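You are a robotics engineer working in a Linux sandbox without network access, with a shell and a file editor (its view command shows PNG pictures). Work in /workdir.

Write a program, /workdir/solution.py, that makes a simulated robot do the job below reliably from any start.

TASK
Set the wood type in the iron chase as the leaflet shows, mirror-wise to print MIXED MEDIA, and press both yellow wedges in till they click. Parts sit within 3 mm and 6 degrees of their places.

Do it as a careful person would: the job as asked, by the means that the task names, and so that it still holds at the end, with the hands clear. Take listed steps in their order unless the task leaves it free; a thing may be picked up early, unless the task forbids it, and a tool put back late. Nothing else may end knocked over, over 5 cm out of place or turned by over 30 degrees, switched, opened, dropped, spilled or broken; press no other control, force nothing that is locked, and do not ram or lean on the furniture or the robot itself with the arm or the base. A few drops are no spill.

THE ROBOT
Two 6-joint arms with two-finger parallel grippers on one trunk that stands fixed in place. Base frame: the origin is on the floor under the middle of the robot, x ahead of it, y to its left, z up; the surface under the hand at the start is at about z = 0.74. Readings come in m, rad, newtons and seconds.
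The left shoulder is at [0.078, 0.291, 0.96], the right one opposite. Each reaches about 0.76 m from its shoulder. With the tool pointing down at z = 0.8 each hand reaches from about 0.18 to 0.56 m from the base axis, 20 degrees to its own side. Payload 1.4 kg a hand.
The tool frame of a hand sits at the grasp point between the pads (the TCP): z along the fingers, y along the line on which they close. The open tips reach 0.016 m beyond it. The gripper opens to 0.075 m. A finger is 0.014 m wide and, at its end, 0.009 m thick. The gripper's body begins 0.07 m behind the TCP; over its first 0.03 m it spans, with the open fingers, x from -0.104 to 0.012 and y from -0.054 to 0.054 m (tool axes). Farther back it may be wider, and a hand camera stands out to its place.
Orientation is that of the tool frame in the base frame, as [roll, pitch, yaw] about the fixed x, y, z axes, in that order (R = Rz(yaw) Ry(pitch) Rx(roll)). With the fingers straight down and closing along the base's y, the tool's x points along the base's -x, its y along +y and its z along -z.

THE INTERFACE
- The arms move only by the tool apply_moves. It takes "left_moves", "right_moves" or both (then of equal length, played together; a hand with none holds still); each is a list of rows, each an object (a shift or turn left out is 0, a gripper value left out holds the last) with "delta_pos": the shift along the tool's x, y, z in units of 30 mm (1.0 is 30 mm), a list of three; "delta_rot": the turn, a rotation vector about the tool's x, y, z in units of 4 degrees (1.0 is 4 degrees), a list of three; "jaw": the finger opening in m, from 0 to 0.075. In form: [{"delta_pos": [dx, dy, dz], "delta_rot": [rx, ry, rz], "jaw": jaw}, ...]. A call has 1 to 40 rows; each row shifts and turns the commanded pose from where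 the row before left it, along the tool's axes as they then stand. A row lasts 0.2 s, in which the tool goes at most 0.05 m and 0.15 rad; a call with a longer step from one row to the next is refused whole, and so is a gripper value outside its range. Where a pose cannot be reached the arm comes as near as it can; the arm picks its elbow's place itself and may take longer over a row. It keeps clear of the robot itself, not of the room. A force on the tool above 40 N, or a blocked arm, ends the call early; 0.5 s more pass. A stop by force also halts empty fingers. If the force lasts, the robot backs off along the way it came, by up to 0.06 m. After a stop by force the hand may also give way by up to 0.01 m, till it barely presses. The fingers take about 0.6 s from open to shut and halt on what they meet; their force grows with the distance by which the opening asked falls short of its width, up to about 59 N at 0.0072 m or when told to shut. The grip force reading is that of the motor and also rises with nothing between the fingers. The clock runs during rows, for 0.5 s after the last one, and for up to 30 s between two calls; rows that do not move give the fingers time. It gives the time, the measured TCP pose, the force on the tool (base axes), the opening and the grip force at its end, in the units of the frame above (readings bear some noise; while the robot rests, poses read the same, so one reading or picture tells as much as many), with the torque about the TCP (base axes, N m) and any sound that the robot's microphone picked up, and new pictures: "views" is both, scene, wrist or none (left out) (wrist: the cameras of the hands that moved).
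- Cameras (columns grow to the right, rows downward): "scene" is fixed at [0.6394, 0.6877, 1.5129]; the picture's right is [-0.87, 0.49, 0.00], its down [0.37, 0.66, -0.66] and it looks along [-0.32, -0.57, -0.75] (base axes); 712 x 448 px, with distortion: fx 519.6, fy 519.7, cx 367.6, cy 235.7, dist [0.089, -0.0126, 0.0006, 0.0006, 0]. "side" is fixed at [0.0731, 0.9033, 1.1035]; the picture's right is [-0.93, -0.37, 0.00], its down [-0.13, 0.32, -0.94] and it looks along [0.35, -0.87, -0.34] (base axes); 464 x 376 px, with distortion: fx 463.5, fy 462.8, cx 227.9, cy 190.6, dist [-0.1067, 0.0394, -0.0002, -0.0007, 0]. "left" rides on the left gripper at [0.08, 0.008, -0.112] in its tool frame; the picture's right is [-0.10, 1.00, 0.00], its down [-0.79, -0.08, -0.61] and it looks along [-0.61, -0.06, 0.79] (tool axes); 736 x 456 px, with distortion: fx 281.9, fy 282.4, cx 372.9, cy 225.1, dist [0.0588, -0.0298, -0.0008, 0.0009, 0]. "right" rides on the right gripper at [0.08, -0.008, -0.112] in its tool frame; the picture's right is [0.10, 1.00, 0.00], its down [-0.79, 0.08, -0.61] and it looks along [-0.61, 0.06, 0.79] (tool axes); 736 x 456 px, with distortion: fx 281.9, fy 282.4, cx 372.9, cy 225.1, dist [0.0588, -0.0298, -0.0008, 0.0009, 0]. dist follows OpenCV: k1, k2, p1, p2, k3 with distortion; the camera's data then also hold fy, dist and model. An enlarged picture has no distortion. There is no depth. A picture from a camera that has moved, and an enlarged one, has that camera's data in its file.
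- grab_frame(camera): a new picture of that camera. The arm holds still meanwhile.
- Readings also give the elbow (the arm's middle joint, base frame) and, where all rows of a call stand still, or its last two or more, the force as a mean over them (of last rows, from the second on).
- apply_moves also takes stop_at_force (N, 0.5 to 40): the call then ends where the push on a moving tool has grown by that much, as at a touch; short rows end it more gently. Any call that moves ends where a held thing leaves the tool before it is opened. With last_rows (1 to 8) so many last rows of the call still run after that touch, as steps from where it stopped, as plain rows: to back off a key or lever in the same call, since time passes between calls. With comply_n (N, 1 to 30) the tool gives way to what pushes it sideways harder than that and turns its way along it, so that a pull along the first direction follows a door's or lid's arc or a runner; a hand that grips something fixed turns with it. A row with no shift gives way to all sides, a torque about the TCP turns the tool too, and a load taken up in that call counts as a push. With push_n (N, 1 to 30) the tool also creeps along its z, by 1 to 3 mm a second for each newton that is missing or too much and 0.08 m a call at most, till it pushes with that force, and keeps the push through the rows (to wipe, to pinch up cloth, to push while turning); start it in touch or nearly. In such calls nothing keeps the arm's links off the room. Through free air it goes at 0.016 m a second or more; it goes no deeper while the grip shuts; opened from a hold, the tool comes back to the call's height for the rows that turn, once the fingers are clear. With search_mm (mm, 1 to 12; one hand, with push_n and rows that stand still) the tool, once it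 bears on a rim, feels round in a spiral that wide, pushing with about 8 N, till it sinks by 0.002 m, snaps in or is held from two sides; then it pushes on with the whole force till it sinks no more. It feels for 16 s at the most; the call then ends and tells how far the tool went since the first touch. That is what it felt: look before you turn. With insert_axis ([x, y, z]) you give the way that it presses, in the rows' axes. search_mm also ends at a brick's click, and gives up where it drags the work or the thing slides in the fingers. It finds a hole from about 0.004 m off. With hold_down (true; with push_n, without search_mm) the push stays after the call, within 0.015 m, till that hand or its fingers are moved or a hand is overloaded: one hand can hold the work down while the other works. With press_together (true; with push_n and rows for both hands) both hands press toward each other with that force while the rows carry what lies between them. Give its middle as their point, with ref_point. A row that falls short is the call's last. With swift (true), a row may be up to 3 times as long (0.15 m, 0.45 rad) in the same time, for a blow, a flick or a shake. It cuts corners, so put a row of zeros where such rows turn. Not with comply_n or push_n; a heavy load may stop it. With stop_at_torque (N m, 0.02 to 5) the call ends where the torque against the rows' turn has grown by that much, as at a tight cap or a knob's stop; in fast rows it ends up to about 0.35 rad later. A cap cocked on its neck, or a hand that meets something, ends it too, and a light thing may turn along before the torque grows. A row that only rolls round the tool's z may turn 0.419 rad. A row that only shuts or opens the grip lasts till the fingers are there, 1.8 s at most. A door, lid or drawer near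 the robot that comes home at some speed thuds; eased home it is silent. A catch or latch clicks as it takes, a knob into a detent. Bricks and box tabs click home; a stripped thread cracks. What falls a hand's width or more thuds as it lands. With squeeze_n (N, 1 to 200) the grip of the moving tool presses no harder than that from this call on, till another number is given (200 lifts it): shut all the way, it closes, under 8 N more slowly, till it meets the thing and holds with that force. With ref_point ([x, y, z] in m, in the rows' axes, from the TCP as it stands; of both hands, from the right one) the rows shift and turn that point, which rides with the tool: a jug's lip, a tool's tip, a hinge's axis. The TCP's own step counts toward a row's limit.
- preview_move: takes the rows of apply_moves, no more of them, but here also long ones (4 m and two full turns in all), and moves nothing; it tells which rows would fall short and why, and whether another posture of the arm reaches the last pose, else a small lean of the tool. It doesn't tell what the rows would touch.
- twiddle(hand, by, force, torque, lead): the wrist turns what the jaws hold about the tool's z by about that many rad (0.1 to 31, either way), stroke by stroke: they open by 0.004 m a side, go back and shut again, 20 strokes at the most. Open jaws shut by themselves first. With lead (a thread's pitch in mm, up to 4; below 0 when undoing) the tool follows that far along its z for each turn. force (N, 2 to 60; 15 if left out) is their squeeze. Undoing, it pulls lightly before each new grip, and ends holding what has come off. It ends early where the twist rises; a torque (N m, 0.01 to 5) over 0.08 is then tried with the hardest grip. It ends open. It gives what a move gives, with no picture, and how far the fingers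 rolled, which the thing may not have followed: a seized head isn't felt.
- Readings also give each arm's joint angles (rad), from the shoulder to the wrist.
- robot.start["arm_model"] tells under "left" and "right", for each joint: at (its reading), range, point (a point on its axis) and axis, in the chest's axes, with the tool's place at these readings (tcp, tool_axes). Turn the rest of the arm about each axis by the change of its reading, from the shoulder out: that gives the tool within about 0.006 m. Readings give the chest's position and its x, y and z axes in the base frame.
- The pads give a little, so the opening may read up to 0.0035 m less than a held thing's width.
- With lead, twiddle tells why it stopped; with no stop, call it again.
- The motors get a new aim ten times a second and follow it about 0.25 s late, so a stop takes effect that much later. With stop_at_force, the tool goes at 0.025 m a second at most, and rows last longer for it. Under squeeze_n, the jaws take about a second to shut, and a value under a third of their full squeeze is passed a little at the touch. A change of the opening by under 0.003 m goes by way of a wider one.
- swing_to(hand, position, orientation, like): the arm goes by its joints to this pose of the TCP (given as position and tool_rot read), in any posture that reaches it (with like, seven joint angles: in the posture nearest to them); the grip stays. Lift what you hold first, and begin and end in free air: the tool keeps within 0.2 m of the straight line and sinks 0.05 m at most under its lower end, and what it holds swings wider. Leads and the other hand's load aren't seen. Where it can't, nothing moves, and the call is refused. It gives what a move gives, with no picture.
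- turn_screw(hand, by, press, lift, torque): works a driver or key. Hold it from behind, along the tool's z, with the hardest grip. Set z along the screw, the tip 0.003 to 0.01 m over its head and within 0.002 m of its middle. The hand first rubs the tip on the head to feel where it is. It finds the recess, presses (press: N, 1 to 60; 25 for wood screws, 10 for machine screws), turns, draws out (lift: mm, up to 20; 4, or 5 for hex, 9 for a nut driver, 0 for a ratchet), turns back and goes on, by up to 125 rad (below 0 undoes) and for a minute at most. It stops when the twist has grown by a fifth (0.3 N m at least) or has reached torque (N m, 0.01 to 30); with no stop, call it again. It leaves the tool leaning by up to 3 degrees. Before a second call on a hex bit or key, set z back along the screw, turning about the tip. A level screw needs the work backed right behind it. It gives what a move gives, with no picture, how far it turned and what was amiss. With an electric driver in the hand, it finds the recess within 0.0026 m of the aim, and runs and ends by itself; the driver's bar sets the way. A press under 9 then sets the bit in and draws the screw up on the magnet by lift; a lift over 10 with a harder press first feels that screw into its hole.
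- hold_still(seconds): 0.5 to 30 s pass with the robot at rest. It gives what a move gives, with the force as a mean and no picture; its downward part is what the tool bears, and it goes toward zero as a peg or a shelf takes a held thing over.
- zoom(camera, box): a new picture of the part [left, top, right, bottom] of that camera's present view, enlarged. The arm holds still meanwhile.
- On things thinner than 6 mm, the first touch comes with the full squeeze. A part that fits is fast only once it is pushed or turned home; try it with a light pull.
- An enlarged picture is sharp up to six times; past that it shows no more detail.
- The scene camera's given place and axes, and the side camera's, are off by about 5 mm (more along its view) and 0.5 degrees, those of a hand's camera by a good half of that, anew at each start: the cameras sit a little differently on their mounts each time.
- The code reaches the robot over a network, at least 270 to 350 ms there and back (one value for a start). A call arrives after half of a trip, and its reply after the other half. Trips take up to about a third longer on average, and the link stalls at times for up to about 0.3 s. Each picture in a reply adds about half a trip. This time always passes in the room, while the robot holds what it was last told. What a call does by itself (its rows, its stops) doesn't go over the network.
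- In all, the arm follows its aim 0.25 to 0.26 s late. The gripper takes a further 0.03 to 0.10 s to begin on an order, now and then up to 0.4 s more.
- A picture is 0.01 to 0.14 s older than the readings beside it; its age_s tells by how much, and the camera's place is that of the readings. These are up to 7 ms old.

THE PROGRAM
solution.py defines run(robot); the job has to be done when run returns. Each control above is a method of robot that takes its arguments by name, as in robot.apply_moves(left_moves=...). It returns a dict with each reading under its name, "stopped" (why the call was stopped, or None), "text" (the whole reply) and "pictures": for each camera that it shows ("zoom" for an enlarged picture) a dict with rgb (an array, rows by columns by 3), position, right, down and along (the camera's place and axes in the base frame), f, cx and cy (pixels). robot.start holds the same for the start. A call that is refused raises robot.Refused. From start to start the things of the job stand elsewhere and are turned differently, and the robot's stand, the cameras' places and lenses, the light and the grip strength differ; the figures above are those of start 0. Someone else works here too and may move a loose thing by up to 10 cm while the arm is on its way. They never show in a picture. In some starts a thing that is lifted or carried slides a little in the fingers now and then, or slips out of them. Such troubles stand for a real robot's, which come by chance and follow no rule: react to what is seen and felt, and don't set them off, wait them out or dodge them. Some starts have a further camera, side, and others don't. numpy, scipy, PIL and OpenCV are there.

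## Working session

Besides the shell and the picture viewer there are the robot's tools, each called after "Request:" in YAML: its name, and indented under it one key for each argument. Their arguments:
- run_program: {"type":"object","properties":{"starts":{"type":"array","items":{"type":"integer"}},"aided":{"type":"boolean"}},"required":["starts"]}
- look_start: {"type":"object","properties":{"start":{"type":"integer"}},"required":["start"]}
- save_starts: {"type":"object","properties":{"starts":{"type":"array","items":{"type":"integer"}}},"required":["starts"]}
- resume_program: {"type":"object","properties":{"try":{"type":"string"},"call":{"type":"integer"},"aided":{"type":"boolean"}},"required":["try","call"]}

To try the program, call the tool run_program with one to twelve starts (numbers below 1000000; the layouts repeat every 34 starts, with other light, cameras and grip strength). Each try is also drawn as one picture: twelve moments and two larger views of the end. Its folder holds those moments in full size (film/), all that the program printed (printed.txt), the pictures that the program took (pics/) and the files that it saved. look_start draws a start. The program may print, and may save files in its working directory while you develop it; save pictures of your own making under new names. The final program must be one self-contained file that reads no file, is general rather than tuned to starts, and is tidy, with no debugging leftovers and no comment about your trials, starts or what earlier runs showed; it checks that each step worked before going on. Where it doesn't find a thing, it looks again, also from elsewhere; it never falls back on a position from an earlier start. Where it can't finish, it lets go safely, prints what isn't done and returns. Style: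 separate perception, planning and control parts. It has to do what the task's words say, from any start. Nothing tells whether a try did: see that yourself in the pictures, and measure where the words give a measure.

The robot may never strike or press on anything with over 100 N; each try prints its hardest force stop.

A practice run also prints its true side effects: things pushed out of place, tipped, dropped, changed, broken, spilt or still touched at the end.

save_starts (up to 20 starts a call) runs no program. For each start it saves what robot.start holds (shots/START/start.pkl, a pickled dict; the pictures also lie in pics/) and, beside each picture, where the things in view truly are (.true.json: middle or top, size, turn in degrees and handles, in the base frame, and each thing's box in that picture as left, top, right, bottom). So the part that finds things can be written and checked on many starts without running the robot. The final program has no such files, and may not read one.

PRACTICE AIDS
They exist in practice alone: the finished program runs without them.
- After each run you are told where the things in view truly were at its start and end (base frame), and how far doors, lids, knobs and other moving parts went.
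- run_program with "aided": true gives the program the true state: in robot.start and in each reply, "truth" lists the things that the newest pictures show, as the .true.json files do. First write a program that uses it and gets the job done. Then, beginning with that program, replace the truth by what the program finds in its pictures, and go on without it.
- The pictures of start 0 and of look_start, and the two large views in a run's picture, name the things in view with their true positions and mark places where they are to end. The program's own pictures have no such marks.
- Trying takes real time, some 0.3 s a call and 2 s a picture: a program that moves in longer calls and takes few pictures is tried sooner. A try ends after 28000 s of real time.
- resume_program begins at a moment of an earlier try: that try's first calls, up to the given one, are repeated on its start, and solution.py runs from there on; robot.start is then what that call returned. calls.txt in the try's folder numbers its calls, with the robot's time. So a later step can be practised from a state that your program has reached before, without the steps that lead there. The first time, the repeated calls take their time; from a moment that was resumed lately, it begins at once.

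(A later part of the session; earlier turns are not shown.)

```bash
cd /workdir; cat src/g_planning.py src/h_arm.py
```

```text
# ======================================================================================
# Planning: grips, ways into the chase, and routes
# ======================================================================================

PLATFORM = (np.eye(4), np.array([-0.3, -0.45, 0.5]), np.array([0.166, 0.45, 0.862]))
HOVER, CARRY = 42 * MM, 46 * MM
PITCHES = np.arange(-30, 41, 5) * DEG


def clearance(tools, points, boxes):
    """For each tool pose, the least distance between points that ride on the tool and the boxes."""
    least = np.full(len(tools), 0.05)
    placed = points @ tools[:, :3, :3].transpose(0, 2, 1) + tools[:, None, :3, 3]
    extent = np.linalg.norm(points, axis=1).max()
    for box in boxes:
        near = box_distance(box, tools[:, :3, 3]) < extent + 0.02
        if near.any():
            least[near] = np.minimum(least[near], box_distance(box, placed[near]).min(1))
    return least


def shortfall(margin, ample):
    """A cost that is nil with an ample margin, one with none left, and endless below that."""
    return np.where(margin < 0, np.inf, np.maximum(1 - margin / ample, 0) ** 2)


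def reach_strain(side, tools, slack=0.0):
    """What it costs to come this near to the limits of the joints; slack (0 to 1) uses up the reserves."""
    joints, stretch = solve(side, tools)
    reserve = 1 - slack
    return (shortfall(stretch - 4 * MM - reserve * 6 * MM, 25 * MM)
            + shortfall(PITCH_LIMIT - np.abs(joints[:, 3]) - (1 + 2 * reserve) * DEG, 6 * DEG)
            + shortfall(ROLL_LIMIT - np.abs(joints[:, 5]) - (1.5 + 3 * reserve) * DEG, 8 * DEG))


def strain(side, tools, gap, world, boxes, slack=0.0):
    """The cost of each tool pose, for its reach and for the room around the hand."""
    cost = reach_strain(side, tools, slack)
    within, points = np.isfinite(cost), hand_points(gap)
    lowest = (tools[within, 2, :3] @ points[-FAR_POINTS:].T).min(1) + tools[within, 2, 3] - MAT_TOP
    cost[within] += (shortfall(clearance(tools[within], points, [PLATFORM]) - (1 - 2 * slack) * 4 * MM, 15 * MM)
                     + shortfall(clearance(tools[within], points, [world.table.stand]) - (1 - slack) * 5 * MM, 25 * MM)
                     + shortfall(lowest - 10 * MM, 15 * MM)
                     + shortfall(clearance(tools[within], points[-FAR_POINTS:], boxes) - (1 - slack) * 3 * MM, 15 * MM)
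                     + shortfall(clearance(tools[within], points[:-FAR_POINTS], boxes) + slack * 2 * MM, 5 * MM))
    return cost


@dataclass
class Grip:
    """A tool pose in a part's frame, the width it grips, the opening it comes with, and its drawback."""
    tool: np.ndarray
    width: float
    opening: float
    cost: float

    def crosswise(self):
        """Whether the fingers lie on the part's front and back, as they must in the chase."""
        return abs(self.tool[1, 1]) > 0.9


def grips_on(part):
    """Fingertip grips from above on a part as it lies."""
    stance, size = part.stance()
    grips = []
    for quarter in range(4):
        length, width = size[:2] if quarter % 2 == 0 else size[1::-1]
        offsets = (0, 25, -25, 50, -50) if length > 0.1 else (0, 4, -4)
        for pitch, offset, (depth, room) in itertools.product(PITCHES, offsets, ((9, 8), (9, 4.5), (6.5, 4.5))):
            if width + 2 * room * MM < WIDEST:
                tips = shift(offset * MM, 0, size[2] - (depth - 3 * abs(np.sin(pitch))) * MM)
                tool = stance @ turn(Z, quarter * np.pi / 2) @ tips @ upright(0, 0, 0, 0, pitch) @ pose(-FINGERTIP)
                drawback = (pitch / (32 * DEG)) ** 2 + abs(offset) / max(offsets) * 0.25 + (8 - room + 9 - depth) / 9
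                grips.append(Grip(tool, width, width + 2 * room * MM, drawback))
    return grips


def grip_costs(side, frames, grips, world, boxes, slack=0.0):
    """The cost of taking (or leaving) a part with each grip (rows) at each of the poses (columns)."""
    costs = np.zeros((len(grips), len(frames)))
    for opening in {grip.opening for grip in grips}:
        rows = [number for number, grip in enumerate(grips) if grip.opening == opening]
        tools = (frames[None] @ np.array([grips[row].tool for row in rows])[:, None]).reshape(-1, 4, 4)
        cost = strain(side, tools, opening, world, boxes, slack) + reach_strain(side, raised(tools, CARRY), slack) / 2
        costs[rows] = cost.reshape(len(rows), -1)
    return costs


def way_in(place):
    """Poses of a part in the chase's frame: above its place, entered, and then feeling its way home.

    The part goes in a little off the corner, with the edge that leads held low where its lane is
    tight, slides up against wall and neighbour, levels out and settles on the floor.
    """
    width, depth, _ = place.kind.size
    level = place.frame
    if place.kind is BAR:
        level = shift(y=-17 * MM) @ level
        tilted = level @ about((width / 2, 0, 0), turn(Y, 4 * DEG))
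        steps = [(-8, 0, 28, tilted), (-8, 0, 3, tilted), (7, 0, 3, tilted), (7, 0, 2, level), (4, 0, -4, level)]
    elif place.kind is WEDGE:
        level = shift(-1.4 * MM) @ level
        tilted = level @ about((0, depth / 2, 0), turn(X, -10 * DEG))
        steps = [(0, -6, 29, tilted), (0, -6, 5, tilted), (0, 5, 4, tilted), (0, 4, 3, level), (0, -1, -5, level)]
    elif place.row == "near":
        tilted = level @ about((0, depth / 2, 0), turn(X, -10 * DEG))
        steps = [(-7, -6, 29, tilted), (-7, -6, 5, tilted), (-6, 5, 4, tilted), (-4, 4, 3, level),
                 (8, -1, 2, level), (11, -3, -4, level)]
    else:
        steps = [(-7, -7, 29, level), (-7, -7, 5, level), (-2, 3, 4, level), (8, 4, 3, level), (11, 6, -3, level)]
    return [shift(x * MM, y * MM, z * MM) @ frame for x, y, z, frame in steps]


def setting_costs(side, place, flip, grips, world, but, slack=0.0):
    """The cost of setting a part in its place with each grip; flip turns it, if it looks the same so."""
    way = world.chase @ np.array(way_in(place)) @ flip
    home = raised(way[-1] if place.kind is BAR else world.chase @ place.frame @ flip, 4 * MM)
    costs = np.full(len(grips), np.inf)
    rows = [number for number, grip in enumerate(grips) if grip.crosswise() and grip.tool[2, 2] < -0.6]
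    if rows:
        tools = np.array([grips[row].tool for row in rows])
        costs[rows] = strain(side, home @ tools, grips[rows[0]].width + 2 * MM, world, world.obstacles(but), slack)
        for frame in (way[0], way[1], raised(way[0], 10 * MM)):
            costs[rows] += reach_strain(side, frame @ tools, slack) / 3
    return costs


@dataclass
class Plan:
    """How one arm moves a part: into its place (with a flip), or else to a spot on the mat."""
    cost: float
    part: Part
    side: str
    grip: Grip
    flip: np.ndarray = None
    spot: np.ndarray = None


def free_spots(world, part, clear):
    """Upright poses on the mat at which a part would have this much room around it."""
    xs, ys = (np.arange(-half + 0.04, half - 0.035, 0.035) for half in world.table.half)
    frames = np.array([world.table.mat @ shift(x, y) @ turn(Z, angle * DEG)
                       for x in xs for y in ys for angle in range(0, 360, 20)])
    edge = np.c_[rectangle(*part.kind.size[:2]), np.full(4, 10 * MM)]
    edge = np.vstack([edge + share * (np.roll(edge, 1, 0) - edge) for share in np.arange(0, 1, 0.25)])
    corners = edge @ frames[:, :3, :3].transpose(0, 2, 1) + frames[:, None, :3, 3]
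    frames = frames[world.table.inset(corners).min(1) > 15 * MM]
    return frames[clearance(frames, edge, world.obstacles(part)) > clear]


def cheapest(grips, costs, count):
    """A few cheap grips that differ from each other in their direction, with their costs."""
    chosen = []
    for number in np.argsort(costs):
        if np.isfinite(costs[number]) and len(chosen) < count and all(
                np.linalg.norm(rotation_vector(inverse(grip.tool) @ grips[number].tool)) > 12 * DEG for grip, _ in chosen):
            chosen.append((grips[number], costs[number]))
    return chosen


def plan_direct(world, part, place, slack):
    grips, plans = grips_on(part), []
    for side in SIDES:
        taking = grip_costs(side, part.frame[None], grips, world, world.obstacles(part), slack)[:, 0]
        for flip in flips_of(part.kind):
            costs = taking + setting_costs(side, place, flip, grips, world, part, slack) + [grip.cost for grip in grips]
            plans.append(Plan(costs.min(), part, side, grips[costs.argmin()], flip=flip))
    return min(plans, key=lambda plan: plan.cost)


def plan_staging(world, part, place, slack):
    """The best way to move a part to a free spot from which one of the arms can set it."""
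    boxes, best = world.obstacles(part), Plan(np.inf, part, None, None)
    spots = free_spots(world, part, (26 - 12 * slack) * MM)
    spots = spots[::1 + len(spots) // 700]
    onward, later = np.full(len(spots), np.inf), grips_on(Part(part.kind, np.eye(4)))
    for side, flip in itertools.product(SIDES, flips_of(part.kind)):
        costs = setting_costs(side, place, flip, later, world, part, slack) + [grip.cost for grip in later]
        for grip, cost in cheapest(later, costs, 2):
            onward = np.minimum(onward, cost + grip_costs(side, spots, [grip], world, boxes)[0])
    spots, onward, grips = spots[np.isfinite(onward)], onward[np.isfinite(onward)], grips_on(part)
    if not len(spots):
        return best
    onward += 0.7 * (np.linalg.norm(spots[:, :2, 3] - part.frame[:2, 3], axis=1)
                     + np.linalg.norm(spots[:, :2, 3] - world.chase[:2, 3], axis=1))
    for side in SIDES:
        taking = grip_costs(side, part.frame[None], grips, world, boxes, slack)[:, 0] + [grip.cost for grip in grips]
        for grip, cost in cheapest(grips, taking, 4):
            costs = cost + onward + grip_costs(side, spots, [grip], world, boxes)[0]
            if costs.min() < best.cost:
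                best = Plan(costs.min(), part, side, grip, spot=spots[costs.argmin()])
    return best


def plan_move(world, place):
    """The next move that brings one of the loose parts of the right kind into the place, or nearer to it."""
    parts = [part for part in world.parts if part.kind is place.kind and part.place is None]
    for slack in (0.0, 0.5, 1.0):
        plans = [plan_direct(world, part, place, slack) for part in parts]
        if min(plan.cost for plan in plans) > 1.5:
            plans += [plan_staging(world, part, place, slack) for part in parts]
        best = min(plans, key=lambda plan: plan.cost + 1.2 * (plan.spot is not None))
        if np.isfinite(best.cost):
            return best
    return None


def nearest_spot(world, part, side, grip):
    """A free spot near a part in the hand at which the arm can leave it, or None."""
    spots = free_spots(world, part, 12 * MM)
    costs = (grip_costs(side, spots, [grip], world, world.obstacles(part), 1.0)[0]
             + 5 * np.linalg.norm(spots[:, :2, 3] - part.frame[:2, 3], axis=1))
    return spots[costs.argmin()] if np.isfinite(costs).any() else None


def easiest(options, cost_of, sides=tuple(SIDES)):
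    """The side and the option that cost least, or None if none is possible."""
    costs = np.array([cost_of(side) for side in sides])
    side, number = np.unravel_index(costs.argmin(), costs.shape)
    return (sides[side], options[number]) if np.isfinite(costs.min()) else None


def plan_poke(world, points, boxes, sides=tuple(SIDES), yaws=(0, 90, 180, 270)):
    """An arm, and its tool's pose over the origin, with which the shut fingertips reach points of the chase."""
    ways = list(itertools.product(np.array(yaws) * DEG, PITCHES))
    options = np.array([upright(0, 0, 0, yaw, pitch) @ pose(-FINGERTIP) for yaw, pitch in ways])
    tools = [world.chase @ pose(point) @ options for point in points]
    drawback = np.array([(pitch / (25 * DEG)) ** 2 for _, pitch in ways])
    return easiest(options, lambda side: drawback + reach_strain(side, raised(tools[0], HOVER), 0.5)
                   + sum(strain(side, tool, 0, world, boxes, 0.5) for tool in tools), sides)


def viewpoint(world, point, yaw):
    """An arm and a tool pose for a good look at a point of the table, if possible from this direction."""
    ways = np.array(list(itertools.product(np.arange(-60, 61, 20) * DEG, np.arange(0, 31, 10) * DEG, (0.017, 0.06))))
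    options = np.array([upright(*point, MAT_TOP, way, pitch) @ shift(back, 0, -0.135) for way, pitch, back in ways])
    drawback = np.abs(ways - (yaw, 0, 0)) @ (1, 1.5, 8)
    return easiest(options, lambda side: drawback + strain(side, options, WIDEST, world, [], -1.0)
                   - SIDES[side] * point[1])


def lookouts(table, first):
    """Points from whose views the whole table is seen, starting at the first one and going on to the nearest."""
    left = [apply(table.mat, (x, y, 0))[:2] for x in (-0.1, 0.09) for y in (-0.4, -0.2, 0, 0.2, 0.4)]
    points = [np.array(first)]
    while left:
        points.append(left.pop(int(np.argmin([np.linalg.norm(point - points[-1]) for point in left]))))
    return points


def drawn_back(side, tool, back, height):
    return pose(unit(np.r_[shoulder(side)[:2] - tool[:2, 3], 0]) * back + Z * height) @ tool


def route(side, start, end, points, world, boxes):
    """Poses that lead to the end so that the points, which ride on the tool, keep clear of everything."""
    def cost(way):
        tools = np.array([tool for a, b in zip([start] + way, way) for tool in between(side, a, b, 0.02)])
        lowest = (tools[:, 2, :3] @ points.T).min(1) + tools[:, 2, 3] - MAT_TOP
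        room = np.array([clearance(tools, points, [world.table.stand]) / (30 * MM), (lowest - 20 * MM) / (18 * MM),
                         clearance(tools, points, [PLATFORM]) / (15 * MM), clearance(tools, points, boxes) / (14 * MM)])
        return (np.maximum(1 - room, 0) ** 4).sum() * 20 + 0.1 * len(tools)

    ways = [[end]]
    for back, height in ((0, 0.03), (0.04, 0.02), (0.08, 0.05), (0, 0.08), (0.15, 0.1)):
        vias = np.array([drawn_back(side, tool, back, height) for tool in (start, end)])
        vias = list(vias[np.isfinite(reach_strain(side, vias, 1.0))])
        ways += [[via, end] for via in vias] + [vias + [end]]
    return min(ways, key=cost)


# ======================================================================================
# Control: one arm
# ======================================================================================

FAST, GENTLE = 0.036, 0.005
SHIFT_UNIT, TURN_UNIT, MOST_ROWS = 0.03, 4 * DEG, 40
CLOSE_UP = [140, 0, 600, 285]


class JointPlay:
    """Learns how far each joint trails its aim: a steady sag plus friction against the motion."""

    def __init__(self):
        self.state = np.c_[np.zeros(6), np.array([0.3, 0.8, 0.35, 0.35, 0.42, 0.37]) * DEG]
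        self.noise = np.array([0.08, 0.15, 0.22, 0.18, 0.12, 0.1]) * DEG
        self.covariance = np.array([np.diag([0.2, 0.1]) ** 2 * DEG ** 2] * 6)

    def lead(self, motion):
        return self.state[:, 0] + self.state[:, 1] * np.tanh(motion / (0.06 * DEG))

    def doubt(self, angle):
        self.covariance[:, 0, 0] += angle ** 2

    def learn(self, lag, motion):
        for joint in np.flatnonzero(np.abs(motion) > 0.15 * DEG):
            row = np.array([1.0, np.sign(motion[joint])])
            surprise = lag[joint] - row @ self.state[joint]
            if abs(surprise) > 1.2 * DEG:
                self.covariance[joint, 0, 0] += surprise ** 2
            spread = self.covariance[joint] @ row
            gain = spread / (row @ spread + self.noise[joint] ** 2)
            self.state[joint] += gain * surprise
            self.covariance[joint] -= np.outer(gain, spread)
        self.doubt(0.03 * DEG)


class Arm:
    """An arm with its gripper and camera.  offsets lead from the joints' readings to their true angles."""

    def __init__(self, robot, side):
        self.robot, self.side = robot, side
        self.take(robot.start)
        self.play, self.aim = JointPlay(), self.read
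        mount = find_mount(robot.start["pictures"][side], side, self.gap)
        self.mount, self.offsets = mount.frame if mount.score > 0.6 else nominal_mount(side), np.zeros(6)
        self.told_mount = inverse(self.read) @ Picture(robot.start["pictures"][side]).camera

    def take(self, reply):
        """Takes over the readings of a reply."""
        angles = reply[f"{self.side}_tool_rot"]
        self.read = pose(reply[f"{self.side}_position"], Rotation.from_euler("xyz", angles).as_matrix())
        self.gap, self.force = reply[f"{self.side}_finger_gap"], np.array(reply[f"{self.side}_contact_force"])
        self.reply = reply

    def read_joints(self):
        return solve(self.side, self.read)[0]

    def tool(self):
        return forward(self.side, self.read_joints() + self.offsets)

    def look(self, box=CLOSE_UP):
        """A new picture of the hand's camera: the box enlarged, or without one the whole view."""
        if box is None:
            picture = Picture(self.robot.grab_frame(camera=self.side)["pictures"][self.side])
        else:
            picture = Picture(self.robot.zoom(camera=self.side, box=list(box))["pictures"]["zoom"])
        self.read = picture.camera @ inverse(self.told_mount)
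        picture.camera = self.tool() @ self.mount
        picture.hide([apply(self.tool(), hull) for hull in hand_hulls(self.gap)])
        return picture

    def sighting(self, fit):
        """A list with the sighting of the chase that a good fit in the newest picture stands for, else an empty one."""
        if fit.score < 0.78 or fit.share < 0.45:
            return []
        return [Sighting(self.side, self.read_joints(), inverse(self.tool()) @ fit.frame, fit.covariance)]

    def send(self, aims, jaw=None, **options):
        """Leads the commanded pose through the aims; False if the arm was stopped or held back."""
        rows = []
        for aim in aims:
            twist = to_twist(inverse(self.aim) @ aim)
            count = int(np.ceil(max(np.linalg.norm(twist[:3]) / 0.048, np.linalg.norm(twist[3:]) / 0.145, 1)))
            for left in range(count, 0, -1):
                step = to_twist(inverse(self.aim) @ aim) / left
                self.aim = self.aim @ from_twist(step)
                rows.append({"delta_pos": (step[:3] / SHIFT_UNIT).tolist(),
                             "delta_rot": (step[3:] / TURN_UNIT).tolist()})
        if jaw is not None:
            rows[0]["jaw"] = float(np.clip(jaw, 0, WIDEST))
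        for first in range(0, len(rows), MOST_ROWS):
            moves = {f"{self.side}_moves": rows[first:first + MOST_ROWS]}
            self.take(self.robot.apply_moves(**moves, **options))
            if self.reply["stopped"] or "out of reach" in self.reply["text"] or "would meet" in self.reply["text"]:
                self.aim = self.read
                self.play.doubt(DEG)
                return False
        return True

    def follow(self, tools, pace=FAST, touching=False, **options):
        """Moves the tool through the poses, each joint led by as much as it is known to trail."""
        start = joints = self.read_joints()
        aims = []
        for tool in tools:
            steps = between(self.side, forward(self.side, joints + self.offsets), tool, pace)
            for number, step in enumerate(solve(self.side, np.array(steps))[0] - self.offsets):
                motion = (step - joints) * len(steps)
                aims += [forward(self.side, angles + self.play.lead(motion))
                         for angles in ([step] if number else [joints, step])]
                joints = step
        done = self.send(aims, **options)
        moved = np.abs(self.read_joints() - start)
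        self.play.doubt(0.15 * DEG * min(1, moved.max() / 0.3))
        if done and not touching:
            self.play.learn(solve(self.side, self.aim)[0] - self.read_joints(), motion * (moved > 0.12 * DEG))
        return done

    def settle(self, tool, within, tries=3, pace=2 * GENTLE):
        """Moves to a pose in free air until the readings agree with it; False if they do not."""
        for _ in range(tries):
            self.follow([tool], pace)
            if self.miss(tool) < within:
                return True
        return False

    def miss(self, tool):
        error = difference(self.tool(), tool)
        return max(np.linalg.norm(error[:3]), 0.06 * np.linalg.norm(error[3:]))

    def set_jaw(self, jaw):
        """Opens or shuts the fingers, with the arm resting where it is."""
        rest = forward(self.side, self.read_joints() + self.play.lead(np.zeros(6)))
        self.send([rest] * 3, jaw)
        return self.gap
```

```bash
cd /workdir; cat src/i_job.py; cat exp/dev.py; cat build.py
```

```text
# ======================================================================================
# Control: the job
# ======================================================================================

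SURVEY = ((0.27, 0.40, 0.99, 5), (0.30, 0.10, 0.98, -10), (0.36, 0.22, 0.95, -25), (0.30, 0.0, 0.95, -30))
TILES, WIDE_VIEW = ([20, 0, 400, 236], [336, 0, 716, 236]), [70, 0, 666, 369]
SQUEEZE, LET_GO = 9 * MM, 14 * MM


class Setback(Exception):
    """A step has gone wrong in a way that a new look and a new plan may mend."""


class Stuck(Exception):
    """The job cannot be carried on."""


def survey_pose(side, number):
    x, y, z, yaw = SURVEY[number]
    return upright(x, SIDES[side] * y, z, SIDES[side] * yaw * DEG)


def view_for(kind):
    return WIDE_VIEW if kind is BAR else CLOSE_UP


@dataclass
class Load:
    """A part in a hand: the width that the fingers hold, and its pose in the tool's frame."""
    arm: Arm
    part: Part
    width: float
    hold: np.ndarray

    def tool_for(self, frame):
        return frame @ inverse(self.hold)


class Typesetter:
    def __init__(self, robot):
        self.arms = {side: Arm(robot, side) for side in SIDES}
        self.world, self.load, self.clicked = None, None, set()
        self.last_seen = np.array([0.4, 0.0])

    # ---- getting about ----

    def use(self, side):
        """The arm of this side, once the other one is out of its way."""
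        for arm in self.arms.values():
            if arm.side != side:
                self.park(arm)
        return self.arms[side]

    def park(self, arm):
        if arm.miss(survey_pose(arm.side, 0)) > 0.04:
            self.travel(arm, survey_pose(arm.side, 0))

    def travel(self, arm, tool, jaw=None):
        points, carried = hand_points(max(arm.gap, jaw or 0)), self.load.part if self.load else None
        if carried:
            corners = np.array(list(itertools.product((-0.5, 0, 0.5), (-0.5, 0.5), (0, 1)))) * carried.kind.size
            points = np.vstack([points, apply(self.load.hold, corners)])
        for _ in range(3):
            arm.follow(route(arm.side, arm.tool(), tool, points, self.world, self.world.obstacles(carried)), jaw=jaw)
            self.feel_load()
            if arm.miss(tool) < 15 * MM:
                return
        raise Setback("the arm does not get where it should")

    def rise(self, arm, height=HOVER):
        arm.follow([raised(arm.tool(), height)], 3 * GENTLE, touching=True)

    # ---- looking ----

    def survey(self):
        """Calibrates both arms on the chase, from afar and then from close by, and takes stock of the table."""
        shots, sightings = [], []
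        for arm in self.arms.values():
            arm.follow([survey_pose(arm.side, 0)])
        for side, arm in self.arms.items():
            for number in range(len(SURVEY)):
                if number < 2 or not any(seen.side == side for seen in sightings):
                    arm.follow([survey_pose(side, number)])
                    pictures = [arm.look(box) for box in (None, *TILES)]
                    shots.append((arm, arm.read_joints(), pictures))
                    sightings += arm.sighting(find_chase(pictures[0], EVERYWHERE))
            arm.follow([survey_pose(side, 0)])
        if not sightings:
            raise Stuck("the chase is nowhere to be seen")
        self.adjust(shots, sightings)
        for side in SIDES:
            found = plan_poke(self.world, [25 * MM * Z], [], (side,), (0, 180))
            if found:
                arm = self.use(side)
                self.travel(arm, self.world.chase @ shift(z=50 * MM) @ found[1])
                sightings += 3 * arm.sighting(self.world.fit_chase(arm.look(WIDE_VIEW), radius=20 * MM))
        self.adjust(shots, sightings)
        for _, _, (_, *tiles) in shots:
            for picture in tiles:
                self.world.scan(picture)

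    def adjust(self, shots, sightings):
        """Sets the arms' offsets by the sightings, and builds the world anew from the (arm, joints, pictures) shots."""
        offsets, frame = calibrate(sightings)
        for arm, joints, pictures in shots:
            arm.offsets = offsets[arm.side]
            for picture in pictures:
                picture.camera = forward(arm.side, joints + arm.offsets) @ arm.mount
        self.world = World(Table([pictures[0] for _, _, pictures in shots]), frame)

    def look_at(self, point, yaw=0.0, box=CLOSE_UP):
        """A picture of the table around the point, or None if no arm can take one."""
        found = viewpoint(self.world, point, yaw)
        if found:
            arm = self.use(found[0])
            self.travel(arm, found[1], WIDEST)
            return arm.look(box)

    def search(self, yaw=0.0):
        """Looks over the table until no part is missing."""
        for point in lookouts(self.world.table, self.last_seen):
            picture = self.world.missing() and self.look_at(point, yaw)
            if picture:
                self.world.review(picture, self.world.loose())
                self.world.scan(picture)

    def find_chase_again(self, arm, picture):
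        if not self.world.track_chase(picture, self.load.part if self.load else None):
            raise Setback("the chase is not where it was")

    def confirm(self, arm, part, afresh=False):
        """Measures a part and its neighbours from close by, before the fingers go down on it."""
        picture, expected = arm.look(view_for(part.kind)), part.frame
        self.last_seen = part.middle()[:2]
        if box_distance(CHASE.box(self.world.chase), part.middle()) < 0.03:
            self.world.track_chase(picture)
        part.quality = 0.0
        if afresh and not self.world.recognise(picture, part):
            raise Setback(f"what seemed a {part.kind.name} is something else")
        if not self.world.review(picture, [part]):
            self.world.forget(part)
            self.world.scan(picture)
            raise Setback(f"the {part.kind.name} is not where it was")
        change = to_twist(inverse(expected) @ part.frame)
        return max(np.linalg.norm(change[:3]), 0.06 * np.linalg.norm(change[3:]))

    # ---- holding ----

    def feel_load(self):
        """Notices by the fingers' opening when the part in the hand has been lost."""
        load = self.load
        if load and load.arm.gap < load.width - 5.5 * MM:
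            self.last_seen, self.load = load.arm.tool()[:2, 3], None
            self.world.forget(load.part)
            raise Setback(f"the {load.part.kind.name} has slipped from the fingers")

    def see_load(self):
        """Measures how the part sits in the fingers, and gives the picture."""
        load = self.load
        picture = load.arm.look(view_for(load.part.kind))
        fit = fit_held(picture, load.part.kind, load.arm.tool(), load.hold)
        if fit.score > 0.55:
            load.hold = inverse(load.arm.tool()) @ fit.frame
        load.part.frame = load.arm.tool() @ load.hold
        return picture

    def take(self, plan):
        arm, part, grip = self.use(plan.side), plan.part, plan.grip
        self.travel(arm, raised(part.frame @ grip.tool, HOVER), grip.opening)
        if self.confirm(arm, part, afresh=True) > 14 * MM:
            raise Setback(f"the {part.kind.name} lies otherwise than thought")
        arm.settle(raised(part.frame @ grip.tool, 16 * MM), 4 * MM)
        if self.confirm(arm, part) > 8 * MM:
            self.rise(arm, HOVER - 16 * MM)
            raise Setback(f"the {part.kind.name} lies otherwise than thought")
        arm.settle(part.frame @ grip.tool, 2 * MM, pace=GENTLE)
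        gap = arm.set_jaw(grip.width - SQUEEZE) if arm.miss(part.frame @ grip.tool) < 4.5 * MM else arm.gap
        if abs(gap - grip.width + 1.5 * MM) > 3 * MM:
            arm.set_jaw(grip.opening)
            self.rise(arm)
            raise Setback(f"the fingers have missed the {part.kind.name}")
        self.load = Load(arm, part, grip.width, squared_up(inverse(arm.tool()) @ part.frame, inverse(grip.tool), part.kind))
        self.rise(arm, CARRY)
        self.feel_load()
        self.see_load()

    def let_go(self):
        load = self.load
        load.part.frame, load.part.quality, self.load = load.arm.tool() @ load.hold, 0.0, None
        self.last_seen = load.part.middle()[:2]
        load.arm.set_jaw(load.width + LET_GO)
        self.rise(load.arm)

    def put_down(self, spot):
        load = self.load
        self.travel(load.arm, raised(load.tool_for(spot), CARRY))
        self.see_load()
        load.arm.follow([raised(load.tool_for(spot), 12 * MM)], 2 * GENTLE)
        load.arm.follow([raised(load.tool_for(spot), -5 * MM)], GENTLE, touching=True)
        self.feel_load()
        self.let_go()
        self.confirm(load.arm, load.part)

    def line_up(self, frame):
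        """Brings the part in the hand to a pose in the chase's frame, by sight."""
        load, world = self.load, self.world
        for _ in range(4):
            aim = load.tool_for(world.chase @ frame)
            self.find_chase_again(load.arm, self.see_load())
            change = difference(load.tool_for(world.chase @ frame), aim)
            if np.linalg.norm(change[:3]) > 25 * MM:
                self.travel(load.arm, raised(load.tool_for(world.chase @ frame), 12 * MM))
                continue
            seen_from = load.arm.miss(load.tool_for(world.chase @ frame))
            if seen_from > 2 * MM:
                load.arm.settle(load.tool_for(world.chase @ frame), 2 * MM)
            self.feel_load()
            if seen_from < 20 * MM and load.arm.miss(load.tool_for(world.chase @ frame)) < 3.5 * MM:
                return
        raise Setback(f"the {load.part.kind.name} cannot be lined up with its place")

    def set_in(self, place, flip):
        load, world = self.load, self.world
        above, *inside = [frame @ flip for frame in way_in(place)]
        self.travel(load.arm, raised(load.tool_for(world.chase @ above), 12 * MM))
        for _ in range(3):
            self.line_up(above)
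            load.arm.follow([load.tool_for(world.chase @ frame) for frame in inside], GENTLE, touching=True)
            self.feel_load()
            world.track_chase(self.see_load(), load.part)
            if world.height_of(load.part) < 8.5 * MM:
                break
            load.arm.follow([load.tool_for(world.chase @ above)], 2 * GENTLE, touching=True)
        else:
            raise Setback(f"the {load.part.kind.name} does not go in")
        self.let_go()
        load.part.place = place
        self.inspect(load.arm, [load.part])

    def inspect(self, arm, parts):
        """Checks that the parts sit in their places; any that does not is counted as loose again."""
        picture = arm.look(view_for(parts[0].kind))
        self.find_chase_again(arm, picture)
        for part in parts:
            part.quality = 0.0
        self.world.review(picture, [part for part in self.world.parts if part.place][::-1])
        for part in parts:
            if part not in self.world.parts or not self.world.is_seated(part):
                part.place = None
                raise Setback(f"the {part.kind.name} does not sit right")

    # ---- pushing ----

    def poise(self, points, boxes):
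        """Brings shut fingertips over the first of some points of the chase; gives the arm and a tool pose for each."""
        found = plan_poke(self.world, points, boxes)
        if not found:
            raise Stuck("no hand reaches into the chase")
        arm, way = self.use(found[0]), found[1]
        over = shift(*points[0][:2], 40 * MM) @ way
        self.travel(arm, raised(self.world.chase @ over, 20 * MM), 0.0)
        for _ in range(2):
            self.find_chase_again(arm, arm.look(WIDE_VIEW))
            arm.settle(self.world.chase @ over, 2 * MM)
        return arm, [self.world.chase @ pose(point) @ way for point in points]

    def push_bar(self, bar):
        """Pushes the bar up against the far row."""
        for _ in range(3):
            lying = inverse(self.world.chase) @ bar.frame
            if min(apply(lying, [(-0.09, 0, 0), (0.09, 0, 0)])[:, 1]) > bar.place.frame[1, 3] - 1.5 * MM:
                return
            start = (lying[1, 3] - BAR.size[1] / 2 - BED_HALF[1]) / 2
            points = [np.array([0, y, BED_FLOOR + 5 * MM]) for y in (start, bar.place.frame[1, 3] - 17 * MM)]
            arm, (down, near) = self.poise(points, self.world.obstacles(bar))
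            forward_by = pose(self.world.chase[:3, 1] * 14 * MM)
            arm.follow([down, forward_by @ near], GENTLE, touching=True)
            arm.follow([down, raised(down, 0.055)], 2 * GENTLE, touching=True, jaw=0.0)
            arm.set_jaw(WIDEST)
            bar.frame = self.world.chase @ bar.place.frame
            self.inspect(arm, [bar])
        raise Setback("the bar does not close up to the far row")

    def press(self, wedge):
        """Presses a wedge down until it clicks."""
        top = apply(inverse(self.world.chase) @ wedge.frame, WEDGE.size * Z)
        arm, (touch,) = self.poise([top], chase_boxes(self.world.chase))
        arm.follow([raised(touch, -3 * MM)], GENTLE, touching=True)
        for depth in (10, 20, 30, 45, 60, 80):
            arm.follow([raised(touch, -depth * MM)], 2 * GENTLE, touching=True)
            if "click" in arm.reply["text"]:
                self.clicked.add(wedge.place)
                break
        arm.follow([raised(touch, HOVER)], 3 * GENTLE, touching=True)
        arm.set_jaw(WIDEST)
        self.inspect(arm, [wedge])

    # ---- the whole job ----

    def advance(self, place):
        """One move toward filling a place."""
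        if self.world.missing():
            self.search()
        if not any(part.kind is place.kind for part in self.world.loose()):
            raise Stuck(f"no {place.kind.name} is to be seen")
        plan = plan_move(self.world, place)
        if plan is None:
            raise Stuck(f"the {place.kind.name} is out of reach")
        self.take(plan)
        try:
            if plan.spot is None:
                self.set_in(place, plan.flip)
            else:
                self.put_down(plan.spot)
        finally:
            if self.load:
                self.put_down(nearest_spot(self.world, plan.part, plan.side, plan.grip))

    def work(self):
        self.survey()
        for place in PLACES:
            for _ in range(6):
                try:
                    if not self.world.holder(place):
                        self.advance(place)
                    part = self.world.holder(place)
                    if part:
                        if place.kind is BAR:
                            self.push_bar(part)
                        if place.kind is WEDGE:
                            self.press(part)
                        break
                except Setback as setback:
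                    print(f"Setback: {setback}.")
            else:
                raise Stuck(f"the {place.kind.name} cannot be set")


def run(robot):
    typesetter = Typesetter(robot)
    try:
        typesetter.work()
    except Stuck as reason:
        print(f"Not done: {reason}.")
    for arm in typesetter.arms.values():
        typesetter.park(arm)
# ---- development logging (not part of the final program) ----
import pickle, time, traceback, functools
np.set_printoptions(precision=1, suppress=True, linewidth=200)
_U = np.r_[[1e3] * 3, [1 / DEG] * 3]
_S = dict(t=0, call=0, truth=[], depth=0, ts=None, shots=[])
_F = open('log.txt', 'w')
def log(*a):
    print('#%d' % _S['call'], ' '.join(' '.join(map(str, a)).split()).replace('[ ', '[') if 'Traceback' not in str(a[0]) else a[0], file=_F, flush=True)
def _fmt(f): 
    return '(%.1f %.1f %.1f | %.1f %.1f y%.1f)' % (*f[:3, 3] * 1e3, np.arcsin(f[2, 1]) / DEG, -np.arcsin(f[2, 0]) / DEG, heading(f) / DEG)
def _true_in_chase(kind, est):
    T = _S['truth']; C = [t for t in T if t['name'] == 'iron chase'] or _S.get('lastC')
    if not C: return ''
    _S['lastC'] = C
    Cf = shift(*C[0]['centre']) @ turn(Z, C[0]['yaw'] * DEG) @ shift(z=-.008); best = None
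    for t in T:
        if kind.name.lower() in t['name']:
            h = kind.size[2] + (.002 if 'block' in t['name'] else 0)
            f = inverse(Cf) @ shift(*t['centre']) @ turn(Z, t['yaw'] * DEG) @ shift(z=-h / 2)
            d = np.linalg.norm(f[:3, 3] - est[:3, 3])
            if best is None or d < best[0]: best = (d, f, t)
    return '' if best is None else 'TRUE(%.1f %.1f %.1f | tilt %d y%.0f)' % (*best[1][:3, 3] * 1e3, best[2]['tilt'], heading(best[1]) / DEG)
def _part(part):
    w = _S['ts'].world; e = inverse(w.chase) @ part.frame
    return part.kind.name + ' inchase' + _fmt(e) + ' ' + _true_in_chase(part.kind, e)
class _Robot:
    def __init__(s, r): s.r = r; s.start = r.start; s.Refused = r.Refused; _S['truth'] = r.start.get('truth', [])
    def __getattr__(s, n):
        def f(**k):
            r = getattr(s.r, n)(**k); _S['call'] += 1; _S['t'] = r.get('time_s', _S['t'])
            if r.get('truth') and r.get('pictures'):
                T = r['truth']; _S['truth'] = T['things'] if isinstance(T, dict) else T
            if n == 'apply_moves':
                side = 'left' if 'left_moves' in k else 'right'
                extra = [l for l in r['text'].splitlines() if not l.startswith(('time_s', 'left_', 'right_', 'chest', 'truth')) and 'joints allow' not in l]
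                log('. move', side[0], len(k[side + '_moves']), 'gap %.1f' % (r[side + '_finger_gap'] * 1e3), 'F', r[side + '_contact_force'], r['stopped'] or '', ' / '.join(extra)[:260])
            return r
        return f
def _wrap(cls, name, before=None, after=None):
    orig = getattr(cls, name) if cls else globals()[name]
    @functools.wraps(orig)
    def f(*a, **k):
        if before: log(name, before(*a, **k)); _S['depth'] += 1
        try: r = orig(*a, **k)
        except (Setback, Stuck) as e:
            if not hasattr(e, 'logged'): log('!!', type(e).__name__, e); e.logged = 1
            raise
        finally:
            if before: _S['depth'] -= 1
        if after:
            t = after(r, *a, **k)
            if t: log(name, '->', t)
        return r
    setattr(cls, name, f) if cls else globals().__setitem__(name, f)
def _gd(p):
    if p is None: return 'None'
    g = p.grip; x = g.tool[:3, 0]
    return '%s %s cost %.1f pitch %+d tool(x%s y%s) open %.0f %s %s' % (p.part.kind.name, p.side, p.cost, round(np.degrees(-np.arcsin(x[2]))), g.tool[:3, 0], g.tool[:3, 1], g.opening * 1e3, _fmt(p.part.frame), 'DIRECT' if p.spot is None else 'to ' + _fmt(p.spot))
def _shot(r, arm, *a, **k):
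    w = _S['ts'].world
    _S['shots'].append(dict(call=_S['call'], side=arm.side, tool=arm.tool(), camera=r.camera.copy(), gap=arm.gap, truth=_S['truth'], chase=w and w.chase.copy(),
        parts=w and [(p.kind.name, p.frame.copy(), p.quality, p.place and PLACES.index(p.place)) for p in w.parts]))
    pickle.dump(dict(shots=_S['shots'], table=w and {k: v for k, v in w.table.__dict__.items() if k != 'green'}), open('shots.pkl', 'wb'))
_wrap(None, 'plan_move', after=lambda r, *a: _gd(r))
_wrap(None, 'fit_held', after=lambda r, pic, kind, tool, hold: 'score %.2f share %.2f change %s' % (r.score, r.share, to_twist(inverse(hold) @ inverse(tool) @ r.frame) * _U))
_wrap(None, 'calibrate', after=lambda r, s: '%d sightings %s %s %s' % (len(s), r[0]['left'] / DEG, r[0]['right'] / DEG, _fmt(r[1])))
_wrap(None, 'route', after=lambda r, *a: 'vias %d' % (len(r) - 1) if len(r) > 1 else '')
_wrap(Arm, 'look', after=_shot)
_wrap(Arm, 'settle', after=lambda r, arm, tool, *a, **k: '%s %s' % (r, difference(arm.tool(), tool) * _U))
_wrap(World, 'measure', after=lambda r, w, pic, part: '%s%s score %.2f share %.2f change %s' % ('SET ' * bool(part.place), part.kind.name, r.score, r.share, to_twist(inverse(part.frame) @ r.frame) * _U))
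_wrap(World, 'fit_chase', after=lambda r, *a, **k: 'score %.2f share %.2f' % (r.score, r.share))
_wrap(None, 'identify', after=lambda r, *a: '%s %.2f %.2f %s' % (r[0] and r[0].name, r[1].score, r[1].share, _fmt(r[1].frame)) if r[1].score > .6 else '')
_wrap(World, 'admit', after=lambda r, w, pic, kind, fit: '%s score %.2f share %.2f %s %s' % (kind and kind.name, fit.score, fit.share, _fmt(fit.frame), 'ADDED') if w.parts and w.parts[-1].frame is fit.frame else '')
_o_tc = World.track_chase
def _tc(w, pic, held=None):
    c = w.chase; r = _o_tc(w, pic, held); log('track_chase', r, to_twist(inverse(c) @ w.chase) * _U, _part(held) if held else ''); return r
World.track_chase = _tc
for _n in ('survey', 'search', 'push_bar', 'let_go', 'put_down', 'line_up', 'press', 'poise'): _wrap(Typesetter, _n, before=lambda *a, **k: '')
_wrap(Typesetter, 'look_at', before=lambda s, p, *a: p * 1e3)
_wrap(Typesetter, 'take', before=lambda s, p: p.part.kind.name)
_wrap(Typesetter, 'advance', before=lambda s, p: '==== %d %s cpu %.0f' % (PLACES.index(p), p.kind.name, time.process_time()))
_wrap(Typesetter, 'set_in', before=lambda s, p, f: _fmt(p.frame))
_wrap(World, 'is_seated', after=lambda r, w, part: '%s h %.1f %s place %s' % (r, w.height_of(part) * 1e3, _part(part), part.place.frame[:2, 3] * 1e3))
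_o_init = Typesetter.__init__
def _init(s, robot): _S['ts'] = s; _o_init(s, robot)
Typesetter.__init__ = _init
_o_run = run
def run(robot):
    try: _o_run(_Robot(robot))
    except Exception:
        log(traceback.format_exc()); print('CRASH', traceback.format_exc()[-300:])
    log('END cpu %.0f' % time.process_time())
import sys,glob
mods=sorted(glob.glob('/workdir/src/*.py'))
text=''.join(open(m).read() for m in mods)
for extra in sys.argv[1:]: text+='\n\n'+open(extra).read()
open('/workdir/solution.py','w').write(text)
compile(text,'solution.py','exec');print(len(text.splitlines()),'lines')
```

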